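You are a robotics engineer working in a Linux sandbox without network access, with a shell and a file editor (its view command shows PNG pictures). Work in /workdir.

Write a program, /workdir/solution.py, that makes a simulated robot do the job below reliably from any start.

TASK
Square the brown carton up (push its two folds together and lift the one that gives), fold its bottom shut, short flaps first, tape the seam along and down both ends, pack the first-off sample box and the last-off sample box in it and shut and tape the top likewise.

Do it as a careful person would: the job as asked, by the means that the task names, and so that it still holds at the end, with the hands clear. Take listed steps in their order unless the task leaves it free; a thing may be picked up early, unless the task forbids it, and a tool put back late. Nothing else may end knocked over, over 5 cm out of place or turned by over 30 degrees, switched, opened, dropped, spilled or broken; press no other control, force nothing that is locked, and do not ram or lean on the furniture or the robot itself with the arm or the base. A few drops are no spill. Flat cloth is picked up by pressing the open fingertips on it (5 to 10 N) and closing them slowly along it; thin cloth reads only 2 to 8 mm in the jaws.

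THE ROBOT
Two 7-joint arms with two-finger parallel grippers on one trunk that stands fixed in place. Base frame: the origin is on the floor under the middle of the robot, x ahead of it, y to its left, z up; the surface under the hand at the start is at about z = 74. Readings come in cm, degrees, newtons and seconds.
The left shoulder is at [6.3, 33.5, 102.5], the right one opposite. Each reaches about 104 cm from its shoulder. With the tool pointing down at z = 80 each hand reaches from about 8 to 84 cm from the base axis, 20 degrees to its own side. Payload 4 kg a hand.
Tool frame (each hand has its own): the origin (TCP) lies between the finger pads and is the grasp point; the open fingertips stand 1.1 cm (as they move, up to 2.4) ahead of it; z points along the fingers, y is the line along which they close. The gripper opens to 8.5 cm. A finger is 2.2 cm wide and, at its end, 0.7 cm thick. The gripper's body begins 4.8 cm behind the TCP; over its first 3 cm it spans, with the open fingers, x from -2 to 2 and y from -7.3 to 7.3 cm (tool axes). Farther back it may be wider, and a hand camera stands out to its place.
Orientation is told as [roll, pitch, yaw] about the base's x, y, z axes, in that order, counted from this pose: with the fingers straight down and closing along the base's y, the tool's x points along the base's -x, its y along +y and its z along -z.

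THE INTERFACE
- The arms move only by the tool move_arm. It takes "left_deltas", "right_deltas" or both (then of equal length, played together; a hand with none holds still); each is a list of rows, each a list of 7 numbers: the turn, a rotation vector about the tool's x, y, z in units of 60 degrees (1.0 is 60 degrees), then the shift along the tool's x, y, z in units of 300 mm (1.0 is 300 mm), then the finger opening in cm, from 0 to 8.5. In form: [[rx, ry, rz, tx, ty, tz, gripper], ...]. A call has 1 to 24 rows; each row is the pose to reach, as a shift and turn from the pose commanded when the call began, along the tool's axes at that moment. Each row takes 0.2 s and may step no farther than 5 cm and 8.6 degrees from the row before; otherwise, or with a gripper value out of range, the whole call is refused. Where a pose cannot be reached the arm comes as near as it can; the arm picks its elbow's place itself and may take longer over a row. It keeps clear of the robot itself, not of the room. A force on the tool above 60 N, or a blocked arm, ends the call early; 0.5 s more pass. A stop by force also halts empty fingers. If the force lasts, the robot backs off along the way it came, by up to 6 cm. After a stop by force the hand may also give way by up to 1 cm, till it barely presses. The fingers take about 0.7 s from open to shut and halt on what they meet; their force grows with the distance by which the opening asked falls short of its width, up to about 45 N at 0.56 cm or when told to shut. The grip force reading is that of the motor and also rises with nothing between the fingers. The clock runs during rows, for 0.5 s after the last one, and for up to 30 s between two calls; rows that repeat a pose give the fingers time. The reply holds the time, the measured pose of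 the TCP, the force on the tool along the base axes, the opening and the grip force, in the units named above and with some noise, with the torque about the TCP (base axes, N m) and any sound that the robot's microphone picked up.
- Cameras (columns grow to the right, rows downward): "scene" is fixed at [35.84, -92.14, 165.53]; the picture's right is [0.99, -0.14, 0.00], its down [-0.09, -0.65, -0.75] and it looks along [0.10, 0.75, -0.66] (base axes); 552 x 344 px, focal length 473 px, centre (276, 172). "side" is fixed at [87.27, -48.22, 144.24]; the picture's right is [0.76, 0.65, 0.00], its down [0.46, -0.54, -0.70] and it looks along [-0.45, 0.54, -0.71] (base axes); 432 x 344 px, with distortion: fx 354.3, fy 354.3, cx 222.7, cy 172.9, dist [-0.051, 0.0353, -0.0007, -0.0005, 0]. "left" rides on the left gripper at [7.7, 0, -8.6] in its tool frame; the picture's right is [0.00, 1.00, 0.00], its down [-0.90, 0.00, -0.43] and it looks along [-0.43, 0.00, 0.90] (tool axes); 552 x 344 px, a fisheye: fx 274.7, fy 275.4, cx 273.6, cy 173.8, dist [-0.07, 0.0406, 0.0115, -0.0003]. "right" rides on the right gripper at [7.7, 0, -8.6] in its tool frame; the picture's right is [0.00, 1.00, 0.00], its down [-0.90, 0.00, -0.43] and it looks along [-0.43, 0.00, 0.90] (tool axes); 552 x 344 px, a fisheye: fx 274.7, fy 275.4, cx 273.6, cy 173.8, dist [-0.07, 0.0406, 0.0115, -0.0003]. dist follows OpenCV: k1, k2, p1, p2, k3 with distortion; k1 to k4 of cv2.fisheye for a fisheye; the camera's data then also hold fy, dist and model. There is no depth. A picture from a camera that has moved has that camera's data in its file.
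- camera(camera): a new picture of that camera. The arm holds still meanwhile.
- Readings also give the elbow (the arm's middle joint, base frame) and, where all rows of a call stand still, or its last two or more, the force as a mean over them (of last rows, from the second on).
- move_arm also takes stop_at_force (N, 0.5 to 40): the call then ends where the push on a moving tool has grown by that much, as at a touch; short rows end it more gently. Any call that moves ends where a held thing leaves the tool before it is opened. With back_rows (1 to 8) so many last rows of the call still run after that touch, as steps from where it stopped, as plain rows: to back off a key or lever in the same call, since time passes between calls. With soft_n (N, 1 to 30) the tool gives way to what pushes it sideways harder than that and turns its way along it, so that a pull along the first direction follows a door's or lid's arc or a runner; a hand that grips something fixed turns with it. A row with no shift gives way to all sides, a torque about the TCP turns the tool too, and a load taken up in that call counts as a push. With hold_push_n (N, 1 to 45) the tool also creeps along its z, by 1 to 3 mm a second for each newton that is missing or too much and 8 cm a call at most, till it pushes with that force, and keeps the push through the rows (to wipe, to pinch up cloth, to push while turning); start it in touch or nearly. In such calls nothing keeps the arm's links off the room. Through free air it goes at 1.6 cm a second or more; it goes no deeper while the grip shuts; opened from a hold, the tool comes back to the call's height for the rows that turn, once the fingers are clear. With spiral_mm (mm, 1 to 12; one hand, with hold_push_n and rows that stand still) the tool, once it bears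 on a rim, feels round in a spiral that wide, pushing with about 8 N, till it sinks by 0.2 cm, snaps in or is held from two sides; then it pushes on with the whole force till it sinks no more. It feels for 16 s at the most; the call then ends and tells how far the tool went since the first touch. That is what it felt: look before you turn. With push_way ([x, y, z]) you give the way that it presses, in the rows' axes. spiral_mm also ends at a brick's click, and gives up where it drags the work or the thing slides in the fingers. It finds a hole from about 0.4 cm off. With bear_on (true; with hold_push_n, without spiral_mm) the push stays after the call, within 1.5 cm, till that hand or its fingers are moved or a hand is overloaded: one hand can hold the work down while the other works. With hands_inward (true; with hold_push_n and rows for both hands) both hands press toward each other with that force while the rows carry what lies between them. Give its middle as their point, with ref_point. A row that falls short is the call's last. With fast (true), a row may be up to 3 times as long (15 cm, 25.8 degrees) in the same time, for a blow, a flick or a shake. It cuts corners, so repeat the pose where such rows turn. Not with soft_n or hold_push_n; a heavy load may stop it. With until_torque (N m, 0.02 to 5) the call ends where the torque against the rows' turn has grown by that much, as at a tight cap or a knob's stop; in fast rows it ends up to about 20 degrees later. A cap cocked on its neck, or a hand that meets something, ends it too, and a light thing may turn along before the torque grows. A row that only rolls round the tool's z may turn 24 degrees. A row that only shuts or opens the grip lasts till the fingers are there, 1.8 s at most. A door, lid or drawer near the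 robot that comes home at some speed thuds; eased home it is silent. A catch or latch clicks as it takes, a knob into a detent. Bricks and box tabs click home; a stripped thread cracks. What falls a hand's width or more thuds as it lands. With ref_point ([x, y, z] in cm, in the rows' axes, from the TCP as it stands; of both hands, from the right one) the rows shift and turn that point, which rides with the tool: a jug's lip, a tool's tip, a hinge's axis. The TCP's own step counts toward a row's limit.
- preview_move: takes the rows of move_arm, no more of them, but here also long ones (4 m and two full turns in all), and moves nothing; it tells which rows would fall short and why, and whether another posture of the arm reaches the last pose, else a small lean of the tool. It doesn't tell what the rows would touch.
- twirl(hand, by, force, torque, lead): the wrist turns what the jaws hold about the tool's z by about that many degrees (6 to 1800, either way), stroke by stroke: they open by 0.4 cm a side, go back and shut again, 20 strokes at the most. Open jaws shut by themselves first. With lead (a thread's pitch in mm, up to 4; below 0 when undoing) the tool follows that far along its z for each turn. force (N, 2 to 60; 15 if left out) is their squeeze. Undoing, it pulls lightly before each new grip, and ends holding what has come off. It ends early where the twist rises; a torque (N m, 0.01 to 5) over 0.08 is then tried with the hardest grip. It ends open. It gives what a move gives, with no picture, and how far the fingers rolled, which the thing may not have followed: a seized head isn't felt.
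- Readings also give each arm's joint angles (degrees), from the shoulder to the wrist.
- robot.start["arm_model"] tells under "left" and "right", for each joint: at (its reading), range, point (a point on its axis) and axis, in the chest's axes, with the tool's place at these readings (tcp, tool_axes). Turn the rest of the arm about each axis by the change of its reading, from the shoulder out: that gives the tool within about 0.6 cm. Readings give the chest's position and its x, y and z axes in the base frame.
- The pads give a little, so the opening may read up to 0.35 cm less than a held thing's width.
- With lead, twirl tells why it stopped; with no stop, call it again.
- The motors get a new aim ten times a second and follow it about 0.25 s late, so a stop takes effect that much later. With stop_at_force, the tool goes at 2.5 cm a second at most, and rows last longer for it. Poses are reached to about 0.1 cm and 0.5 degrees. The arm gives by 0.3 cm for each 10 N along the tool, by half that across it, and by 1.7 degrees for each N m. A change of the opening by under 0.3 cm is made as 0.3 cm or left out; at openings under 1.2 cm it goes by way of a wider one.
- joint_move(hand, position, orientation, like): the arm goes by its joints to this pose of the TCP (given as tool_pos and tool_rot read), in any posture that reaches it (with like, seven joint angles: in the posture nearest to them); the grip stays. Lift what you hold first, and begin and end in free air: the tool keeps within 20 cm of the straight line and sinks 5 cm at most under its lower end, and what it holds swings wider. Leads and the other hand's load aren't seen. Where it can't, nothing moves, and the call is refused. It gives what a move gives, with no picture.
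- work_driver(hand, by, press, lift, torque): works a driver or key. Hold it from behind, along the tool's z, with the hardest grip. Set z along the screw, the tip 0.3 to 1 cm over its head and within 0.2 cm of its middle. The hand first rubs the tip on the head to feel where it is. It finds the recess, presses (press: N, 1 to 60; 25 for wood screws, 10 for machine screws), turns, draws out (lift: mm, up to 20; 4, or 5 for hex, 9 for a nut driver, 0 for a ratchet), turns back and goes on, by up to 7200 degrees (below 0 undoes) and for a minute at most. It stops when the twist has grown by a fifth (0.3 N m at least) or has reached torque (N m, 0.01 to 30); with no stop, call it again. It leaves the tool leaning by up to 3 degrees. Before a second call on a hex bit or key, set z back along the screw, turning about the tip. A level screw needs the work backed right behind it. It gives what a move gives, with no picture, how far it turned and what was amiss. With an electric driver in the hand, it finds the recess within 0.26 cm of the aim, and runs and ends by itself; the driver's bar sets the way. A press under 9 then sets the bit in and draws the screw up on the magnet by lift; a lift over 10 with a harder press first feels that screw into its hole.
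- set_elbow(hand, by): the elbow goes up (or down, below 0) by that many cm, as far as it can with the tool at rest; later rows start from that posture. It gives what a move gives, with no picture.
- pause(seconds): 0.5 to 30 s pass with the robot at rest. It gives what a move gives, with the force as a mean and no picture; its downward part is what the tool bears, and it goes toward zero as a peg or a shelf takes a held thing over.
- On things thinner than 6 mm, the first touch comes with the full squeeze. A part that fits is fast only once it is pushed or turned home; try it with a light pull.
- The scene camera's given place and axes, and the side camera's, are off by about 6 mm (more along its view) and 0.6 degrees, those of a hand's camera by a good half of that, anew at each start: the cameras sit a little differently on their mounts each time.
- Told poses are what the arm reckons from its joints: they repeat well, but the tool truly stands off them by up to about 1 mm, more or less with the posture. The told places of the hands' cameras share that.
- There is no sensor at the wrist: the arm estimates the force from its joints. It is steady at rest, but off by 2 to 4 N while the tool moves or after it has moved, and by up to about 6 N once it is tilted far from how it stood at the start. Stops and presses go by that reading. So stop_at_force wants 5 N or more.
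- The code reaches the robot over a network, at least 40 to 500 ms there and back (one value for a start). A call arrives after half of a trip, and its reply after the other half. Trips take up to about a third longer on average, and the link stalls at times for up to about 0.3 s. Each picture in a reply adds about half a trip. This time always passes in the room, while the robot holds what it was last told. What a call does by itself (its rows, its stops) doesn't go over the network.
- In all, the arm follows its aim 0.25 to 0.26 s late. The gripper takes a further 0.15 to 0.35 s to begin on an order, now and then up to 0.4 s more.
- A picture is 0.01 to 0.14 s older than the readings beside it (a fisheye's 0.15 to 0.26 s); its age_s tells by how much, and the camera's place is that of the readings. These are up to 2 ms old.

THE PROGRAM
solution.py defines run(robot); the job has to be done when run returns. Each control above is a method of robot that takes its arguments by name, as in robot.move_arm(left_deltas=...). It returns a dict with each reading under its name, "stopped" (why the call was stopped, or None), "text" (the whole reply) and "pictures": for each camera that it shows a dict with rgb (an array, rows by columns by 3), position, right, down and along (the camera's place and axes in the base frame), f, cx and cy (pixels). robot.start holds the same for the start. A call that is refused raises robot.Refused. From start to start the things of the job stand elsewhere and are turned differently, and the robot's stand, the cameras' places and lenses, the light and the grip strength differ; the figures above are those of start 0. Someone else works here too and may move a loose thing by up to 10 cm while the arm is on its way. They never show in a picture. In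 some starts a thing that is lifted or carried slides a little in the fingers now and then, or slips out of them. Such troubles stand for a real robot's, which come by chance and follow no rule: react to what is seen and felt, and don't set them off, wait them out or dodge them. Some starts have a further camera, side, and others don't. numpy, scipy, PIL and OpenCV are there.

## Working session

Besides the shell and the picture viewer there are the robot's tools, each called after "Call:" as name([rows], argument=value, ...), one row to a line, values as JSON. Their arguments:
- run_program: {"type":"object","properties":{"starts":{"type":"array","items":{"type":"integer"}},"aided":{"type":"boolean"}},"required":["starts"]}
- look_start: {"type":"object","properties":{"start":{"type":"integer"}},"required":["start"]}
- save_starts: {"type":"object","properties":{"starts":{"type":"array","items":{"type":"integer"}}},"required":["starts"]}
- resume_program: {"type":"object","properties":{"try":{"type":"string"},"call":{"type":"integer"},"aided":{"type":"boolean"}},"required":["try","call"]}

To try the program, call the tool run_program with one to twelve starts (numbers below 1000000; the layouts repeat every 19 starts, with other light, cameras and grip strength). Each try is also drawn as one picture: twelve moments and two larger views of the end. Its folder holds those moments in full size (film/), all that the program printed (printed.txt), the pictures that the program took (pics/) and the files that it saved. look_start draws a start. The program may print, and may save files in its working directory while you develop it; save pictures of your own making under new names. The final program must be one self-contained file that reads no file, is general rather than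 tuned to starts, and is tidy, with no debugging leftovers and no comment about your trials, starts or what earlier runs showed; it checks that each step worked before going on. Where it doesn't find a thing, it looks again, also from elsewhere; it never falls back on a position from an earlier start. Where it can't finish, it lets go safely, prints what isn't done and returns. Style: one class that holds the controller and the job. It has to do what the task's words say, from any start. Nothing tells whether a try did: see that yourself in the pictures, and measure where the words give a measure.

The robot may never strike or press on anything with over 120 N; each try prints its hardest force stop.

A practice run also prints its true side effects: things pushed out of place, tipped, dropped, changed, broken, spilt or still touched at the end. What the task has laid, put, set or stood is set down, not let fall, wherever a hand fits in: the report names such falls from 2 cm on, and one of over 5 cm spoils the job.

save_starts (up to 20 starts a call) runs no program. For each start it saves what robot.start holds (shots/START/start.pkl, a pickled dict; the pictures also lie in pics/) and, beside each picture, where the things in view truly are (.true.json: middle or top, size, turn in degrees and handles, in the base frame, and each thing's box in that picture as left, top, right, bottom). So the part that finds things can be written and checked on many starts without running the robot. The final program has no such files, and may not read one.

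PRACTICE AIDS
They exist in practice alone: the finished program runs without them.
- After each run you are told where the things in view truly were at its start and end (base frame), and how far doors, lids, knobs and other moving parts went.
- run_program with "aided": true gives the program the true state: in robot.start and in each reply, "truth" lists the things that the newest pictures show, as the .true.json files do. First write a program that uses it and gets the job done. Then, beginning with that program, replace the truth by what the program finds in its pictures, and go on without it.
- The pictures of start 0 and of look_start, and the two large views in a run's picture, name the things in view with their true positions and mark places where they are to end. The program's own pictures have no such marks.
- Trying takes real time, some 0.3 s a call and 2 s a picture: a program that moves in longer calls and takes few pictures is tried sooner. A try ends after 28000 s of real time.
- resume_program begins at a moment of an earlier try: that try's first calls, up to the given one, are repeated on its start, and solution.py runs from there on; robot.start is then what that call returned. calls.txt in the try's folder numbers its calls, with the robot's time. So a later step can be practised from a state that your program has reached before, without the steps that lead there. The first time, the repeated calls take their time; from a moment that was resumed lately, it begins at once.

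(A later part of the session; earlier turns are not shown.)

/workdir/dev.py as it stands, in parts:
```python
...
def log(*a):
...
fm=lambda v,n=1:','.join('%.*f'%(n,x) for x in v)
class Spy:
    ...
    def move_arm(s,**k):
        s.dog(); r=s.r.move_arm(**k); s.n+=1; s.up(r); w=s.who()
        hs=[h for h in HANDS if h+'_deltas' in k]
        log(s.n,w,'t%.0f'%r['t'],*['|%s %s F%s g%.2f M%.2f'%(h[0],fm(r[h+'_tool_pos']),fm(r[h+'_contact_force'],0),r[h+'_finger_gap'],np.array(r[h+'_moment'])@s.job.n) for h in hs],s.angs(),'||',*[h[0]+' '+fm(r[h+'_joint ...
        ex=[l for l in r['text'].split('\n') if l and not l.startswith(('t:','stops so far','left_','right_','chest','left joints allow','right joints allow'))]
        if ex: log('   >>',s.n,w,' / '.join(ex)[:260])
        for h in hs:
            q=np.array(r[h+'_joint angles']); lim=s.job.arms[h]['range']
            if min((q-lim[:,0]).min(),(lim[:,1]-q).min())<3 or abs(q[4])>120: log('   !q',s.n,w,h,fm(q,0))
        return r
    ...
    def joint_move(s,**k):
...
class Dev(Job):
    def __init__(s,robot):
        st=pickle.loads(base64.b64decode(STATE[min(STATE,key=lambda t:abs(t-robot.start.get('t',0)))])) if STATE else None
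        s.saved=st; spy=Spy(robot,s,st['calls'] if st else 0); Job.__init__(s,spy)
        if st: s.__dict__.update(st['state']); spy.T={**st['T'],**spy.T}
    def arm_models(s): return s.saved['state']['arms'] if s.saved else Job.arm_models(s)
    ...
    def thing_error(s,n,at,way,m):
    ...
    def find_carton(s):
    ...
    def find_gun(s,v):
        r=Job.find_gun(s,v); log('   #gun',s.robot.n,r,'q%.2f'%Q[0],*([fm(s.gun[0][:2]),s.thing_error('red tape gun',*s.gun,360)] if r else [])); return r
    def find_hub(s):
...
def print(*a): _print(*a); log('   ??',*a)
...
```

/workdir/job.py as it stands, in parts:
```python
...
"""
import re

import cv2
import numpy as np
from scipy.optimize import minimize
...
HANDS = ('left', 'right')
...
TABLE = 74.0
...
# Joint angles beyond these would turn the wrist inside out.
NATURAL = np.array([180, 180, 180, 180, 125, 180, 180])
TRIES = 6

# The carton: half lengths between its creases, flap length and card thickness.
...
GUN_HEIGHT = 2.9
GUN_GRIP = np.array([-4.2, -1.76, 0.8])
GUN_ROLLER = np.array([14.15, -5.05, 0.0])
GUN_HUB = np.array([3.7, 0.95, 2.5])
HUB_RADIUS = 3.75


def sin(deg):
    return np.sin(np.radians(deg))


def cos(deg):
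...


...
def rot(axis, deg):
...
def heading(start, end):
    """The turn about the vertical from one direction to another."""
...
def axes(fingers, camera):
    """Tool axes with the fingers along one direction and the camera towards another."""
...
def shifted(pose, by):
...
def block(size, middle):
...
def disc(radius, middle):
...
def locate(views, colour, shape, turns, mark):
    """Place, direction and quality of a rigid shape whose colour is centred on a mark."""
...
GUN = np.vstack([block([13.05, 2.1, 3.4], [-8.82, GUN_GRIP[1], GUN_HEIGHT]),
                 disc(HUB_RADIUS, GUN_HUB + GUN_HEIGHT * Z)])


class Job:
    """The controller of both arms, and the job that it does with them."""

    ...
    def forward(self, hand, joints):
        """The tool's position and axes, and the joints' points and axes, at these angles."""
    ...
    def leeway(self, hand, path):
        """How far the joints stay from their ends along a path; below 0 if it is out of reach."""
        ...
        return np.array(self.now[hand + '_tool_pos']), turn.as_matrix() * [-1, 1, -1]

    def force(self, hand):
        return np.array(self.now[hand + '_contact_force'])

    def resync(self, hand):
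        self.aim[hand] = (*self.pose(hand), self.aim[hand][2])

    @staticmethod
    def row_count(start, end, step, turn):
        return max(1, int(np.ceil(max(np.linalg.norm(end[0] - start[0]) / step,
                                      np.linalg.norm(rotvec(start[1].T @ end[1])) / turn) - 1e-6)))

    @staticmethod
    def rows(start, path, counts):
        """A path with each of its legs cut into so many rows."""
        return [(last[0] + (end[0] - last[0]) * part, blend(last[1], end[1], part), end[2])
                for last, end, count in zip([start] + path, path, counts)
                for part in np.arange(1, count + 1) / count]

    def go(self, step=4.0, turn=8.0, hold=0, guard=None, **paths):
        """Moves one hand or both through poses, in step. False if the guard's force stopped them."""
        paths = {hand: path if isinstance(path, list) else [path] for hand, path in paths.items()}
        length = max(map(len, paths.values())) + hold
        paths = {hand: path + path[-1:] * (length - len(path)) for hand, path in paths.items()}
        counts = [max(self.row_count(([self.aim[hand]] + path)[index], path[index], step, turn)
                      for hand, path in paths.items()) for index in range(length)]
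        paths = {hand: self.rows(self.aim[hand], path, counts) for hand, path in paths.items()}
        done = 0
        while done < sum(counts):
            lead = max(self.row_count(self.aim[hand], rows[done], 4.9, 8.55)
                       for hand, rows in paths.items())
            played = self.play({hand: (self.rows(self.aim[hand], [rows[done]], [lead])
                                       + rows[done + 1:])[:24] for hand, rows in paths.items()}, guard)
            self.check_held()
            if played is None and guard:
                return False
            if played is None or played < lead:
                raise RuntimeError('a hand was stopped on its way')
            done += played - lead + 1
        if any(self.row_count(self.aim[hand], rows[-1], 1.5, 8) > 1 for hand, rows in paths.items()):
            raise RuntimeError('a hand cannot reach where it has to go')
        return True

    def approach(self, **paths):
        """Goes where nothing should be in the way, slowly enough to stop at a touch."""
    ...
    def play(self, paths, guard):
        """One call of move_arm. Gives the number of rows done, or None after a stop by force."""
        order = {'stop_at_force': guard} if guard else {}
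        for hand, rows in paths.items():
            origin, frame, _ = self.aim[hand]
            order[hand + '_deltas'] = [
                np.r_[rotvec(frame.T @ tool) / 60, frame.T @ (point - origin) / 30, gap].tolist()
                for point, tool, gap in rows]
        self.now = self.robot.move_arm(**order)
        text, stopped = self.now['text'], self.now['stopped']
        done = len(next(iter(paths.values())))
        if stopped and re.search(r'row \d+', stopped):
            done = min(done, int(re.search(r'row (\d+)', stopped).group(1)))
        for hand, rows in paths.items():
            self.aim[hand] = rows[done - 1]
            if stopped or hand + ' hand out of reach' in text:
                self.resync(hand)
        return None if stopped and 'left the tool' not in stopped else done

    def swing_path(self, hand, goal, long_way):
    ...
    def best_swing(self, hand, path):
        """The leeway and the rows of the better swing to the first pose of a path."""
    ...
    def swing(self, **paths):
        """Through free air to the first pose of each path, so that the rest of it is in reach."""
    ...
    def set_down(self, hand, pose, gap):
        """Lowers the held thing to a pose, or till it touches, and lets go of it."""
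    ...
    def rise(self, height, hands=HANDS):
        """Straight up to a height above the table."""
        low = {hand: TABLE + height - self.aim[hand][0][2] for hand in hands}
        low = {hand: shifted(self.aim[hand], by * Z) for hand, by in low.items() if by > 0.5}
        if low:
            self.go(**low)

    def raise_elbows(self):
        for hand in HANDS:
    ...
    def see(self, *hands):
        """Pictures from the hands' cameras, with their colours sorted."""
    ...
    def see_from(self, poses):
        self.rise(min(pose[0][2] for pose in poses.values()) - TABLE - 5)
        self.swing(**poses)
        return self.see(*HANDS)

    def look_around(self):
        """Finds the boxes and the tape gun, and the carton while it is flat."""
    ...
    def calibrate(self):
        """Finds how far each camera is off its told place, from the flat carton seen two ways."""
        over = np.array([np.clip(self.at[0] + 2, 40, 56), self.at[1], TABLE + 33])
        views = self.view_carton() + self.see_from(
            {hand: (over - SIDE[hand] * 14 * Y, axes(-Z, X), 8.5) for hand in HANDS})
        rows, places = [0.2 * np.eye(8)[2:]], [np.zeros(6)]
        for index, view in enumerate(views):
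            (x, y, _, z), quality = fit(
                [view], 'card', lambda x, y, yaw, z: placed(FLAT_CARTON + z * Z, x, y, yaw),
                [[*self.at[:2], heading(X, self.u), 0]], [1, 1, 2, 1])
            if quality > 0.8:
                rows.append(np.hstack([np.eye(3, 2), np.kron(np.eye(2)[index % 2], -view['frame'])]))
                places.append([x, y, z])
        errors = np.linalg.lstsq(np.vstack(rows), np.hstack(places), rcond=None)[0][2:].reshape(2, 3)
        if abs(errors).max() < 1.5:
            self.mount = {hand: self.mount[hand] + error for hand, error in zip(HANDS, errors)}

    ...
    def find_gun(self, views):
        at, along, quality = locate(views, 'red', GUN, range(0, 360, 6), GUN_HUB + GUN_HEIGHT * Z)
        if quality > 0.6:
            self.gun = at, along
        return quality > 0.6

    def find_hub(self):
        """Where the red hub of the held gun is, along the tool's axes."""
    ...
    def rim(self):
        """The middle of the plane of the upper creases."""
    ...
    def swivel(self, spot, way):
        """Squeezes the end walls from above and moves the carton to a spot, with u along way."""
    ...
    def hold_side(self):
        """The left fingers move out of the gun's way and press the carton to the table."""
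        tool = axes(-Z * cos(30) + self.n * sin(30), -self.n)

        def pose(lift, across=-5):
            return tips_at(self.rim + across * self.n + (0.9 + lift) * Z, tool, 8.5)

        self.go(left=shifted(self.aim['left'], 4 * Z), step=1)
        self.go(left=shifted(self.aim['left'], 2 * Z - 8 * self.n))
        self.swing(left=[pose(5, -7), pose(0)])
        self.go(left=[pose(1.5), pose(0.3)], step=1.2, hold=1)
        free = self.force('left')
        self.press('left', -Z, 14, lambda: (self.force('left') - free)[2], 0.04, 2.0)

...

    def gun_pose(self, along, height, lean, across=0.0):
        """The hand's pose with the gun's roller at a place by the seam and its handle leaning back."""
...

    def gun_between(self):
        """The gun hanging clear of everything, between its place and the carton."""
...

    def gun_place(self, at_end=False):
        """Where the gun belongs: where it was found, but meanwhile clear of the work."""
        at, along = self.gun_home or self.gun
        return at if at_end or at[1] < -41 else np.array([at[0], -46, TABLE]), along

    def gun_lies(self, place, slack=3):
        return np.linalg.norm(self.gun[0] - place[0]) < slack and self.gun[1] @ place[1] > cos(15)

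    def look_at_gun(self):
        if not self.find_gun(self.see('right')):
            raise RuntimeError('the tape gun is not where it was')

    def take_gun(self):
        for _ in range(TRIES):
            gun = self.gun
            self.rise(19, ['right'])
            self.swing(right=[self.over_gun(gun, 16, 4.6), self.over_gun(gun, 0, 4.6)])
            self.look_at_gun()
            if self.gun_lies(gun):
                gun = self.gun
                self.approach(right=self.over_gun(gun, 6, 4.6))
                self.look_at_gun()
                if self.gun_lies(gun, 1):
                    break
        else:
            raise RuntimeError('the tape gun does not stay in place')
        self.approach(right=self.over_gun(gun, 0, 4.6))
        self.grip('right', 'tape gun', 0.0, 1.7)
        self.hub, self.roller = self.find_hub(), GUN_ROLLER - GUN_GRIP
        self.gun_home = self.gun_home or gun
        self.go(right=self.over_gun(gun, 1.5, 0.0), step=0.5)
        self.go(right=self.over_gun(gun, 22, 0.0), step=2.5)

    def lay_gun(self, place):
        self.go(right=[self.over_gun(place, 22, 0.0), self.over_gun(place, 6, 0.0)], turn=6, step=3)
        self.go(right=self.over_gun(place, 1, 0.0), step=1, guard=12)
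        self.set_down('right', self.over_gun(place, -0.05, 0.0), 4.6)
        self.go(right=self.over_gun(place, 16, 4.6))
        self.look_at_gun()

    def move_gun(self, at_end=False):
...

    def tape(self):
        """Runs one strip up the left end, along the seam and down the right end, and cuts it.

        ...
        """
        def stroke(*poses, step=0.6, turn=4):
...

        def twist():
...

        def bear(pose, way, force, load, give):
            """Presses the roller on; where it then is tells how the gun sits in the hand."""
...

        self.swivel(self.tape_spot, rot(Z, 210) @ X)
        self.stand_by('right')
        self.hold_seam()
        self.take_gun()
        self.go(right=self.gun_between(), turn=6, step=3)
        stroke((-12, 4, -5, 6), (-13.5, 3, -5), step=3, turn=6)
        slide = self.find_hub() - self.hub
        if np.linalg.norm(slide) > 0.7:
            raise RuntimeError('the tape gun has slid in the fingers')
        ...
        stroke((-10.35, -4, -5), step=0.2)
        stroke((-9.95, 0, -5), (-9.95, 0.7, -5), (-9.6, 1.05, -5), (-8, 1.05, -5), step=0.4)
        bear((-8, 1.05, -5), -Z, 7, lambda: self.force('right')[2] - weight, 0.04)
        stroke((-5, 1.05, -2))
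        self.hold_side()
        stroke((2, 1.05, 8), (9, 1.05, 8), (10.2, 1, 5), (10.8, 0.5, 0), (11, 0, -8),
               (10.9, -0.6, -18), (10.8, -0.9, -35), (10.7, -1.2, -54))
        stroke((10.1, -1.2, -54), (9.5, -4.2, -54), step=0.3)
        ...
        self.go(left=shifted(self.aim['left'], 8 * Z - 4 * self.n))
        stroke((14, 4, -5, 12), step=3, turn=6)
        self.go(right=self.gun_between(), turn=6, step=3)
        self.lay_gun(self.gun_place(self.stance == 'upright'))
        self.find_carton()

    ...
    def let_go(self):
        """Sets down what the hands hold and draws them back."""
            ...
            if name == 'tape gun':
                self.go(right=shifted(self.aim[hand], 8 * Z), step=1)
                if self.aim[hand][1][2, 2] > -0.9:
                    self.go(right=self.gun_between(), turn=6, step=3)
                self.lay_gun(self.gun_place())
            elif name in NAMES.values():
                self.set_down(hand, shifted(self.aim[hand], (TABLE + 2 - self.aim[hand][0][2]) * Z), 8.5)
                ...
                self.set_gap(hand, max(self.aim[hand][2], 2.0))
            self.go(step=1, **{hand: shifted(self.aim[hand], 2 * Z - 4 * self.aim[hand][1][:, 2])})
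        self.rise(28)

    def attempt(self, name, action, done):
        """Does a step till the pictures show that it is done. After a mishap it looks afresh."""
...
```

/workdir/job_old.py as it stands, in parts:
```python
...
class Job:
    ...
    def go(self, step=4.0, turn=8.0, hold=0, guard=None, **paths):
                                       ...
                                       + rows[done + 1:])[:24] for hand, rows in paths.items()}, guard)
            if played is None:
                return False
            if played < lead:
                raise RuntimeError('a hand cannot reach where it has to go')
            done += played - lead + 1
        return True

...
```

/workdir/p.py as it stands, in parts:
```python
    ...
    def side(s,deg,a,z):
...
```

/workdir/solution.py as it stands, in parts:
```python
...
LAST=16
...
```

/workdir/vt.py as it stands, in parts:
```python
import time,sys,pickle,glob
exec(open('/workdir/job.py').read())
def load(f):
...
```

View /workdir/v/m.png

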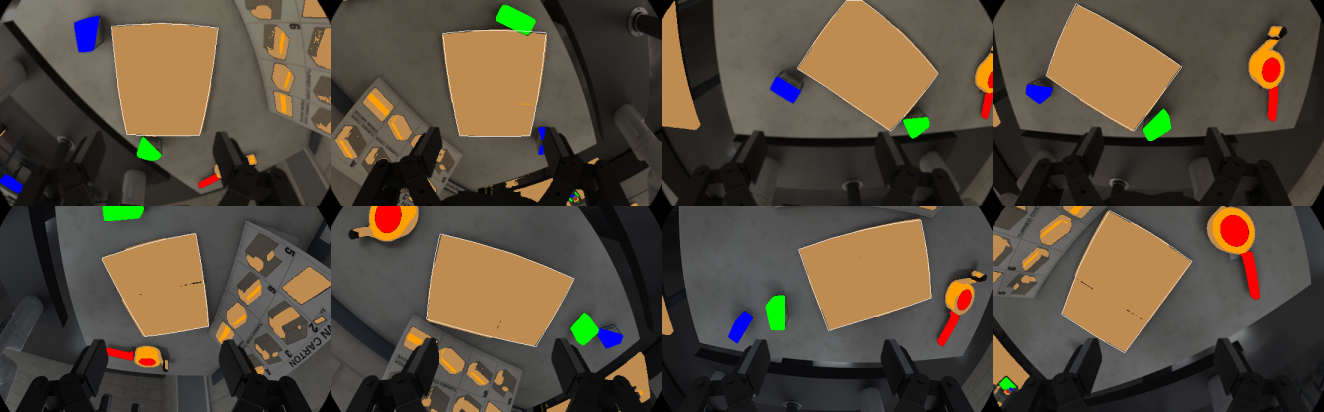

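```bash
cd /workdir && cp job.py job_034.py && cat > ed.py <<'E'
import sys
def edit(*pairs,f='/workdir/job.py'):
    s=open(f).read()
    for a,b in zip(pairs[::2],pairs[1::2]):
        assert s.count(a)==1,(s.count(a),a)
        s=s.replace(a,b)
    compile(s,f,'exec'); open(f,'w').write(s)
def between(a,b,new,f='/workdir/job.py'):
    s=open(f).read(); assert s.count(a)==1,a; i=s.index(a); j=s.index(b,i)
    s=s[:i]+new+s[j:]; compile(s,f,'exec'); open(f,'w').write(s)
E
python3 - <<'E'
from ed import *
edit('import re\n\nimport cv2','import re\nfrom contextlib import suppress\n\nimport cv2',
'''NATURAL = np.array([180, 180, 180, 180, 125, 180, 180])
''','''NATURAL = np.array([180, 180, 180, 180, 125, 180, 180])
PLAIN_POSTURE = [0, 20, 0, 90, 0, 70, 0]
''',
'''HUB_RADIUS = 3.75
''','''HUB_RADIUS = 3.75
# The end of its handle, when it lies upside down.
GUN_TAIL = np.array([-12.6, 1.76, 0.0])
''',
'''                 disc(HUB_RADIUS, GUN_HUB + GUN_HEIGHT * Z)])
''','''                 disc(HUB_RADIUS, GUN_HUB + GUN_HEIGHT * Z)])
# Upside down, its side plate hides all but a part of the handle and a sliver of the hub.
FLIPPED_GUN = np.vstack([block([11.35, 2.1, 3.4], [-9.68, GUN_TAIL[1], 2.5]),
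                         np.minimum(disc(HUB_RADIUS, [3.7, -0.95, 5.2]), [99, -2.1, 99])])
''',
"if abs(errors).max() < 1.5:","if abs(errors).max() < 3:",
"np.array([np.clip(self.at[0] + 2, 40, 56), self.at[1], TABLE + 33])","np.array([np.clip(self.at[0] + 2, 42, 51), max(self.at[1], -18), TABLE + 33])",
'''        if low:
            self.go(**low)
''','''        if low:
            with suppress(RuntimeError):
                self.go(**low)

    def unwind(self, hand):
        """Takes an arm whose shoulder or wrist has turned inside out back to a plain posture."""
        joints = self.now[hand + '_joint angles']
        if joints[1] < 0 and abs(joints[2]) > 45 or abs(joints[4]) > NATURAL[4]:
            with suppress(self.robot.Refused):
                self.now = self.robot.joint_move(
                    hand=hand, position=self.now[hand + '_tool_pos'],
                    orientation=self.now[hand + '_tool_rot'], like=PLAIN_POSTURE)
                self.resync(hand)
''',
'''        self.swing(**poses)
        return self.see(*HANDS)''','''        self.swing(**poses)
        for hand in poses:
            self.unwind(hand)
        return self.see(*HANDS)''',
'''        done = 0
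        while done < sum(counts):
''','''        done = 0
        for _ in range(6 + sum(counts) // 20):
''',
'''            if played is None or played < lead:
                raise RuntimeError('a hand was stopped on its way')
            done += played - lead + 1
''','''            if played is None:
                raise RuntimeError('a hand was stopped on its way')
            done += max(0, played - lead + 1)
            if done == sum(counts):
                break
''',
'''        return None if stopped and 'left the tool' not in stopped else done
''','''        return None if stopped and 'left the tool' not in stopped else done - bool(stopped)
''',
'''        if quality > 0.6:
            self.gun = at, along
        return quality > 0.6
''','''        flipped = quality < 0.7
        if flipped:
            at, along, quality = locate(views, 'red', FLIPPED_GUN, range(0, 360, 10), [-9.7, 1.8, 3])
        if quality > 0.6:
            self.gun = at, along, flipped
        return quality > 0.6
''',
"tool = axes(-Z * cos(30) + self.n * sin(30), -self.n)","tool = axes(-Z * cos(20) + self.n * sin(20), -self.n)")
between("    @staticmethod\n    def over_gun(","    def gun_pose(",'''    @staticmethod
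    def over_gun(gun, height, gap, grip=GUN_GRIP):
        at, along, _ = gun
        lie = np.column_stack([along, np.cross(Z, along), Z])
        return at + lie @ grip + (GUN_HEIGHT + height) * Z, axes(-Z, along), gap

    @staticmethod
    def hoisting(pitch, height, aside=0.0, gap=0.0):
        """The hand at the right of the carton, with the gun's nose to the right and pitched down."""
        tool = axes(-Z * cos(pitch) + Y * sin(pitch), -Y * cos(pitch) - Z * sin(pitch))
        return np.array([43, -25 - aside, TABLE + height]), tool, gap

    def hoist_path(self, length=19.5, gap=0.0):
        """From lying to hanging, for a gun that reaches a length beyond the fingers."""
        return [self.hoisting(pitch, length * sin(pitch) + 3.7 * cos(pitch) + 1.5, 0, gap)
                for pitch in range(0, 91, 15)]

''')
between("    def gun_between(self):","    def tape(self):",'''    def gun_place(self, at_end=False):
        """Where the gun belongs: where it was found, but meanwhile clear of the work."""
        at, along, _ = self.gun_home or self.gun
        return at if at_end or at[1] < -41 else np.array([at[0], -46, TABLE]), along, False

    def gun_lies(self, place, slack=3):
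        at, along, flipped = self.gun
        return np.linalg.norm(at - place[0]) < slack and along @ place[1] > cos(15) and flipped == place[2]

    def look_at_gun(self):
        if not self.find_gun(self.see('right')):
            raise RuntimeError('the tape gun is not where it was')

    def take_gun(self):
        """Grips the gun's handle: next to the roll, or lightly at its end if it is upside down."""
        for _ in range(TRIES):
            gun = self.gun
            self.rise(19, ['right'])
            self.swing(right=[self.over_gun(gun, 16, 4.6), self.over_gun(gun, 0, 4.6)])
            self.look_at_gun()
            if self.gun_lies(gun):
                gun = self.gun
                self.approach(right=self.over_gun(gun, 6, 4.6))
                self.look_at_gun()
                if self.gun_lies(gun, 1):
                    break
        else:
            raise RuntimeError('the tape gun does not stay in place')
        self.gun_home = self.gun_home or gun
        grip = GUN_TAIL if gun[2] else GUN_GRIP
        self.approach(right=[self.over_gun(gun, height, 4.6, grip) for height in (6, 0)])
        self.grip('right', 'tape gun', 1.8 if gun[2] else 0.0, 1.95)
        self.hub, self.roller = self.find_hub(), GUN_ROLLER - GUN_GRIP
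        self.go(right=shifted(self.aim['right'], 1.5 * Z), step=0.5)

    def skim(self, *path):
        """Carries the gun just over the table to the first pose of a path, and on along it."""
        self.go(right=self.best_swing('right', list(path))[1][1::2] + list(path), step=3, turn=6)

    def lay_gun(self, place):
        if self.aim['right'][1][2, 2] > -0.9:
            self.go(right=[self.hoisting(90, 36), self.hoisting(90, 27)] + self.hoist_path()[-2::-1],
                    step=3, turn=6)
        self.skim(self.over_gun(place, 1.5, 0.0))
        self.set_down('right', self.over_gun(place, -0.05, 0.0), 4.6)
        self.go(right=self.over_gun(place, 16, 4.6))
        self.look_at_gun()

    def turn_gun_over(self):
        """Stands the gun on its nose and lays it down on its other side. It turns in the fingers."""
        self.take_gun()
        down = [self.hoisting(pitch, 27.5 * cos(angle) + GUN_HEIGHT * sin(angle), 27.5 * sin(angle), 1.8)
                for angle, pitch in ((0, 100), (15, 100), (30, 85), (45, 65), (60, 45), (75, 25), (88, 5))]
        self.skim(*self.hoist_path(27.5, 1.8))
        self.go(right=down, step=1.5, turn=4)
        self.set_down('right', shifted(down[-1], -Z), 4.6)
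        self.go(right=shifted(self.aim['right'], 14 * Z))
        self.look_around()

    def move_gun(self, at_end=False):
        if self.gun[2]:
            self.turn_gun_over()
        if self.gun[2]:
            raise RuntimeError('the tape gun is still upside down')
        self.take_gun()
        self.lay_gun(self.gun_place(at_end))

''')
edit('''        self.swivel(self.tape_spot, rot(Z, 210) @ X)
''','''        def bear_down(pose):
            bear(pose, -Z, 10, lambda: self.force('right')[2] - weight, 0.04)

        if not self.gun_lies(self.gun_place()):
            self.move_gun()
        self.swivel(self.tape_spot, rot(Z, 210) @ X)
''',
'''        self.go(right=self.gun_between(), turn=6, step=3)
        stroke((-12, 4, -5, 6), (-13.5, 3, -5), step=3, turn=6)
''','''        self.skim(*self.hoist_path(), self.hoisting(90, self.rim[2] - TABLE + 23))
        stroke((-12, 4, -5, 6), (-13.5, 3, -5), step=3, turn=6)
''',
"if np.linalg.norm(slide) > 0.7:","if np.linalg.norm(slide) > 0.9:",
'''        stroke((-9.95, 0, -5), (-9.95, 0.7, -5), (-9.6, 1.05, -5), (-8, 1.05, -5), step=0.4)
        bear((-8, 1.05, -5), -Z, 7, lambda: self.force('right')[2] - weight, 0.04)
        stroke((-5, 1.05, -2))
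        self.hold_side()
        stroke((2, 1.05, 8), (9, 1.05, 8), (10.2, 1, 5), (10.8, 0.5, 0), (11, 0, -8),
''','''        stroke((-9.95, 0, -5), (-9.95, 0.7, -5), step=0.4)
        for _ in range(TRIES):
            stroke((-9.6, 1.05, -5), step=0.2)
            if twist() - slack < 0.45:
                break
            self.roller = self.roller + 0.3 * X
        else:
            raise RuntimeError('the roller does not come over the edge')
        stroke((-8, 1.05, -5), step=0.4)
        bear_down((-8, 1.05, -5))
        stroke((-5, 1.05, -2))
        self.hold_side()
        stroke((-2, 1.05, 3))
        bear_down((-2, 1.05, 3))
        stroke((2, 1.05, 8))
        bear_down((2, 1.05, 8))
        stroke((9, 1.05, 8), (10.2, 1, 5), (10.8, 0.5, 0), (11, 0, -8),
''',
'''        stroke((14, 4, -5, 12), step=3, turn=6)
        self.go(right=self.gun_between(), turn=6, step=3)
''','''        stroke((14, 4, -5, 12), step=3, turn=6)
''',
'''                self.go(right=shifted(self.aim[hand], 8 * Z), step=1)
                if self.aim[hand][1][2, 2] > -0.9:
                    self.go(right=self.gun_between(), turn=6, step=3)
                self.lay_gun(self.gun_place())
''','''                if self.aim[hand][0][1] > -22:
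                    self.go(right=shifted(self.aim[hand], 8 * Z), step=1)
                self.lay_gun(self.gun_place())
''',
'''            self.go(step=1, **{hand: shifted(self.aim[hand], 2 * Z - 4 * self.aim[hand][1][:, 2])})
''','''            with suppress(RuntimeError):
                self.go(step=1, **{hand: shifted(self.aim[hand], 2 * Z - 4 * self.aim[hand][1][:, 2])})
''')
edit("s.thing_error('red tape gun',*s.gun,360)","s.gun[2],s.thing_error('red tape gun',*s.gun[:2],360)",
"        if st: s.__dict__.update(st['state']);","""        if st:
            for k in('gun','gun_home'):
                if st['state'][k] and len(st['state'][k])==2: st['state'][k]=(*st['state'][k],False)
        if st: s.__dict__.update(st['state']);""",f='/workdir/dev.py')
E
cat > t3.py <<'E'
exec(open('vt.py').read())
class R: start=pickle.load(open('shots/0/start.pkl','rb'))
j=Job(R); j.now=dict(R.start)
def at(q):
    j.now['right_joint angles']=np.array(q,float); p,T,_,_=j.forward('right',np.array(q,float)); j.aim['right']=(p,T,0)
down=[j.hoisting(pitch, 27.5 * cos(a) + GUN_HEIGHT * sin(a), 27.5 * sin(a), 1.8) for a, pitch in ((0, 100), (15, 100), (30, 85), (45, 65), (60, 45), (75, 25), (88, 5))]
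for q in([-26,43,6,95,-6,43,47],[-51,46,-48,113,49,45,-16],[-41,33,-16,128,23,22,11]):
    at(q); print([round(j.leeway('right',j.hoist_path()[:k])) for k in range(1,8)],round(j.leeway('right',j.hoist_path()+[j.hoisting(90,40)])),[round(j.leeway('right',j.hoist_path(27.5)+down[:k])) for k in range(8)])
for k in (290,298,306):
    p=load('runs/034_start8/p%d_right.pkl'%k); t=p['truth']['red tape gun']; t0=time.time(); print(j.find_gun([p['pic']]),j.gun[0]-t['centre'],heading(X,j.gun[1]),t['yaw'],j.gun[2],time.time()-t0)
E
python3 t3.py
```

```text
[26, 26, 26, 26, 26, 26, 21] 13 [14, 14, 10, 10, 10, 10, 10, 10]
[26, 26, 26, 26, 26, 26, 26] 26 [26, 26, 26, 25, 25, 25, 25, 25]
[16, 16, 16, 16, 16, 16, 16] 16 [16, 16, 16, 16, 16, 16, 16, 16]
True [ 0.2357709  -0.19033161 -2.7       ] 47.755563940995636 48.0 True 0.7675681114196777
True [ 0.34304044 -0.02411736 -2.7       ] 46.54330911321467 47.0 True 0.7844514846801758
True [ 0.30842959  0.10460319 -2.7       ] 47.49990628180516 46.0 True 0.83705735206604
```

```bash
cd /workdir && cat > x.py <<'E'
def EXP(s):
    s.held={}
    for h in HANDS: s.resync(h)
    s.find_carton(); s.look_around()
    steps=s.steps()
    for i in range(7,LAST+1):
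        log('==',i,steps[i][0],'call',s.robot.n)
        if not s.attempt(*steps[i]): log('== GAVE UP'); return s.let_go()
    log('== end call',s.robot.n)
E
python3 - <<'E'
from ed import *
edit("""*[h[0]+' '+fm(r[h+'_joint angles'],0) for h in hs])""","""*[h[0]+' '+fm(r[h+'_joint angles'],0) for h in hs],*(['|||G',fm(s.cur['red tape gun']['centre']),s.cur['red tape gun']['yaw'],s.cur['red tape gun']['tilt']] if 'red tape gun' in s.cur and s.job.held.get('right',[''])[0]=='tape gun' else []))""",f='/workdir/dev.py')
E
./mk.py 8 034_start8 p290 +x
```

```text
resume runs/034_start8 call 290
17:28:21
```

Call:
resume_program(try="runs/034_start8", call=290, aided=true)

```text
start 8: the program ran to its end; ended at 750 s after 31 calls; force stops 0; side effects: none; picture: runs/036_start8/film.png
truly, at the start (base frame, cm): brown carton middle [56.1, -2.6, 74.2], turned -106.0 degrees; first-off sample box middle [43.5, 25.0, 77.4], turned -2.0 degrees; brown carton inside top [51.9, -1.4, 81.3], turned -106.0 degrees; last-off sample box middle [49.2, 13.7, 77.4], turned 87.0 degrees; brown carton back wall middle [52.3, -16.1, 75.1], turned to 178.0 degrees (shut 90.0, open 0.0); brown carton right wall middle [51.5, -19.0, 74.4], turned to 2.0 degrees (shut 90.0, open 0.0); brown carton back bottom flap middle [44.0, -13.7, 75.1], turned to 0.0 degrees (shut 90.0, open 0.0); brown carton back top flap middle [60.6, -18.4, 75.1], turned to 0.0 degrees (shut 90.0, open 0.0); brown carton right bottom flap middle [43.5, -16.7, 74.4], turned to -0.0 degrees (shut 90.0, open 0.0); brown carton right top flap middle [59.4, -21.2, 74.4], turned to -0.0 degrees (shut 90.0, open 0.0); brown carton left bottom flap middle [49.0, 2.6, 74.8], turned to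 0.0 degrees (shut 90.0, open 0.0); brown carton front bottom flap middle [47.8, -0.2, 74.2], turned to 0.0 degrees (shut 90.0, open 0.0); brown carton left wall middle [57.0, 0.3, 74.8], turned to 2.0 degrees (shut 90.0, open 0.0); brown carton front top flap middle [64.4, -5.0, 74.2], turned to 0.0 degrees (shut 90.0, open 0.0); red tape gun middle [47.5, -43.3, 76.9], turned 12.0 degrees; brown carton left top flap middle [64.9, -2.0, 74.8], turned to 0.0 degrees (shut 90.0, open 0.0)
truly, at the end (base frame, cm): brown carton middle [38.5, 5.5, 86.1], turned -150.0 degrees; first-off sample box middle [44.2, 29.0, 77.4], turned 0.0 degrees; brown carton inside top [42.2, -0.7, 90.6], turned -150.0 degrees; last-off sample box middle [57.4, 29.0, 77.4], turned 0.0 degrees; brown carton left bottom flap middle [47.9, 2.6, 91.0], turned to 86.9 degrees (shut 90.0, open 0.0); brown carton front bottom flap middle [40.0, 3.0, 93.4], turned to 52.3 degrees (shut 90.0, open 0.0); brown carton back bottom flap middle [44.4, -4.5, 93.4], turned to 52.4 degrees (shut 90.0, open 0.0); brown carton left wall middle [51.0, 4.4, 86.1], turned to 89.9 degrees (shut 90.0, open 0.0); brown carton right bottom flap middle [36.4, -4.1, 91.0], turned to 86.9 degrees (shut 90.0, open 0.0); brown carton back wall middle [45.8, -6.9, 86.1], turned to 90.1 degrees (shut 90.0, open 0.0); brown carton left top flap middle [51.0, 4.4, 77.9], turned to 0.0 degrees (shut 90.0, open 0.0); brown carton right wall middle [33.4, -5.9, 86.1], turned to 89.9 degrees (shut 90.0, open 0.0); brown carton front top flap middle [38.5, 5.5, 77.5], turned to 0.3 degrees (shut 90.0, open 0.0); brown carton back top flap middle [45.8, -6.9, 77.5], turned to 1.2 degrees (shut 90.0, open 0.0); brown carton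 right top flap middle [33.4, -5.9, 77.9], turned to -0.0 degrees (shut 90.0, open 0.0); leaflet middle [80.7, -1.5, 87.3], turned -98.0 degrees
truly, parts that move: brown carton back wall turns from 90 (shut) to 0 (open) degrees: 178 at the start, 90.1 to 178 on the way, 90.1 at the end; brown carton right wall turns from 90 (shut) to 0 (open) degrees: 2 at the start, 2 to 89.9 on the way, 89.9 at the end; brown carton back bottom flap turns from 90 (shut) to 0 (open) degrees: 0 at the start, 0 to 90.3 on the way, 52.4 at the end; brown carton back top flap turns from 90 (shut) to 0 (open) degrees: 0 at the start, 0 to 2.2 on the way, 1.2 at the end; brown carton right bottom flap turns from 90 (shut) to 0 (open) degrees: -0 at the start, -0 to 90 on the way, 86.9 at the end; brown carton right top flap turns from 90 (shut) to 0 (open) degrees: -0 at the start, -0 to -0 on the way, -0 at the end; brown carton left bottom flap turns from 90 (shut) to 0 (open) degrees: 0 at the start, 0 to 90 on the way, 86.9 at the end; brown carton front bottom flap turns from 90 (shut) to 0 (open) degrees: 0 at the start, 0 to 90.3 on the way, 52.3 at the end
```

```bash
cd /workdir && cat runs/036_start8/log.txt | sed -e 's/ |C[^|]*||/ /' | cut -c1-200 | tail -32
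```

```text
291 view_carton:583 t685 |l 50.3,10.4,110.1 F-0,-0,-2 g8.53 M0.00 |r 34.5,-12.1,110.1 F0,0,-0 g8.53 M0.21  l -5,36,-53,60,17,95,-96 r -86,-43,-58,98,-48,102,-102
292 joint_move right -86,-42,-59,98,-48,102,-102
   #carton 295 inverted 42.2,-0.9 -150 W90 88,89,54,54 q0.96 err 0.06,-0.19 -0.6
296 look_around:533 t693 |l 45.0,29.9,108.9 F0,-1,-2 g8.53 M0.19 |r 45.0,-30.0,109.1 F-2,-0,-1 g8.53 M0.43  l -31,16,-47,85,11,84,-106 r -125,-32,-91,85,-32,94,-58
297 joint_move right 58,21,77,88,-20,88,-71
301 look_around:533 t706 |l 45.0,5.9,108.9 F-1,-0,-0 g8.53 M0.05 |r 45.0,-56.0,109.0 F-2,-0,-0 g8.53 M0.44  l 8,29,-47,69,21,90,-141 r 9,29,68,76,-26,92,-35
   #box 304 green True 44.3,28.8 False err 0.10,-0.17 4.8 tilt 0
   #box 304 blue True 57.5,28.8 False err 0.08,-0.17 -5.7 tilt 0
   #gun 304 False q0.52
305 look_around:533 t719 |l 37.9,30.0,108.9 F-1,-0,-1 g8.53 M0.27 |r 38.0,-30.0,109.0 F-1,0,0 g8.53 M0.30  l -35,3,-42,96,2,81,-97 r 93,8,100,99,-8,82,-82
309 look_around:533 t724 |l 38.0,6.0,109.0 F-1,1,-1 g8.53 M0.19 |r 38.0,-56.0,109.0 F-1,-1,-1 g8.53 M0.34  l 5,22,-52,80,17,86,-146 r 92,-20,110,87,19,86,-72
310 joint_move right -1,13,46,87,-10,84,-44
   #box 313 green True 44.3,28.8 False err 0.12,-0.17 -1.3 tilt 0
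   #box 313 blue True 57.7,28.9 False err 0.27,-0.07 -1.7 tilt 0
   #gun 313 False q0.51
314 look_around:533 t743 |l 52.9,29.9,109.0 F-1,0,-1 g8.53 M0.10 |r 52.9,-30.1,109.1 F-3,-4,-1 g8.53 M0.81  l -24,28,-47,70,20,90,-110 r 25,23,35,72,-13,89,-82
318 look_around:533 t748 |l 53.0,6.1,109.0 F-0,0,-0 g8.53 M0.06 |r 52.9,-56.1,109.0 F-1,0,-0 g8.53 M0.44  l 11,38,-45,53,26,97,-136 r -8,32,37,59,-19,94,-50
   #box 321 green True 44.1,28.7 False err -0.08,-0.31 4.5 tilt 0
   #box 321 blue True 57.5,29.0 False err 0.09,-0.03 -1.4 tilt 0
   #gun 321 False q0.36
== FAIL Traceback (most recent call last):
  File "solution.py", line 1401, in run
    if s.saved and s.saved['step'] is None: return EXP(s)
                                                   ~~~^^^
  File "solution.py", line 1417, in EXP
    s.find_carton(); s.look_around()
                     ~~~~~~~~~~~~~^^
  File "solution.py", line 539, in look_around
    raise RuntimeError('the carton, a sample box or the tape gun is not to be seen')
RuntimeError: the carton, a sample box or the tape gun is not to be seen
```

```bash
cd /workdir; wc -l job.py dev.py x.py mk.py; cat x.py; cat mk.py; ls runs | tail -20
```

```text
 1308 job.py
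  105 dev.py
    9 x.py
   15 mk.py
 1437 total
def EXP(s):
    s.held={}
    for h in HANDS: s.resync(h)
    s.find_carton(); s.look_around()
    steps=s.steps()
    for i in range(7,LAST+1):
        log('==',i,steps[i][0],'call',s.robot.n)
        if not s.attempt(*steps[i]): log('== GAVE UP'); return s.let_go()
    log('== end call',s.robot.n)
#!/usr/bin/env python3
# mk.py last [rundir step|pNNN ...] [+aid] [+x]  -> solution.py (dev build); several (rundir, moment) pairs allowed
import sys,base64,pickle,glob,time
a=[x for x in sys.argv[1:] if x[0]!='+']; ex=[x[1:]+'.py' for x in sys.argv[1:] if x[0]=='+']
st={}
for run,m in zip(a[1::2],a[2::2]):
    d=glob.glob('/workdir/runs/%s*'%run)[0]
    if m[0]=='p':
        p=pickle.load(open(glob.glob(f'{d}/{m}_*.pkl')[0],'rb')); S=dict(step=None,calls=int(m[1:]),state=p['state'],T=p['truth'])
    else:
        S=pickle.load(open(f'{d}/state{m}.pk','rb'))
    if 't' not in S: S['t']=[float(l.split()[1]) for l in open(d+'/calls.txt') if l.split()[0]==str(S['calls'])][0]
    st[S['t']]=base64.b64encode(pickle.dumps(S)).decode(); print('resume',d[9:],'call',S['calls'])
src=''.join(open('/workdir/'+f).read() for f in ['job.py','dev.py']+ex)+f'\nLAST={a[0]}\nSTATE={st!r}\n'
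compile(src,'s','exec'); open('/workdir/solution.py','w').write(src); print(time.strftime('%T'))
031_start18
031_start5
031_start7
032_start7
033_start0
033_start1
033_start10
033_start12
033_start13
033_start5
034_start0
034_start2
034_start3
034_start4
034_start6
034_start7
034_start8
034_start9
035_start8
036_start8
```

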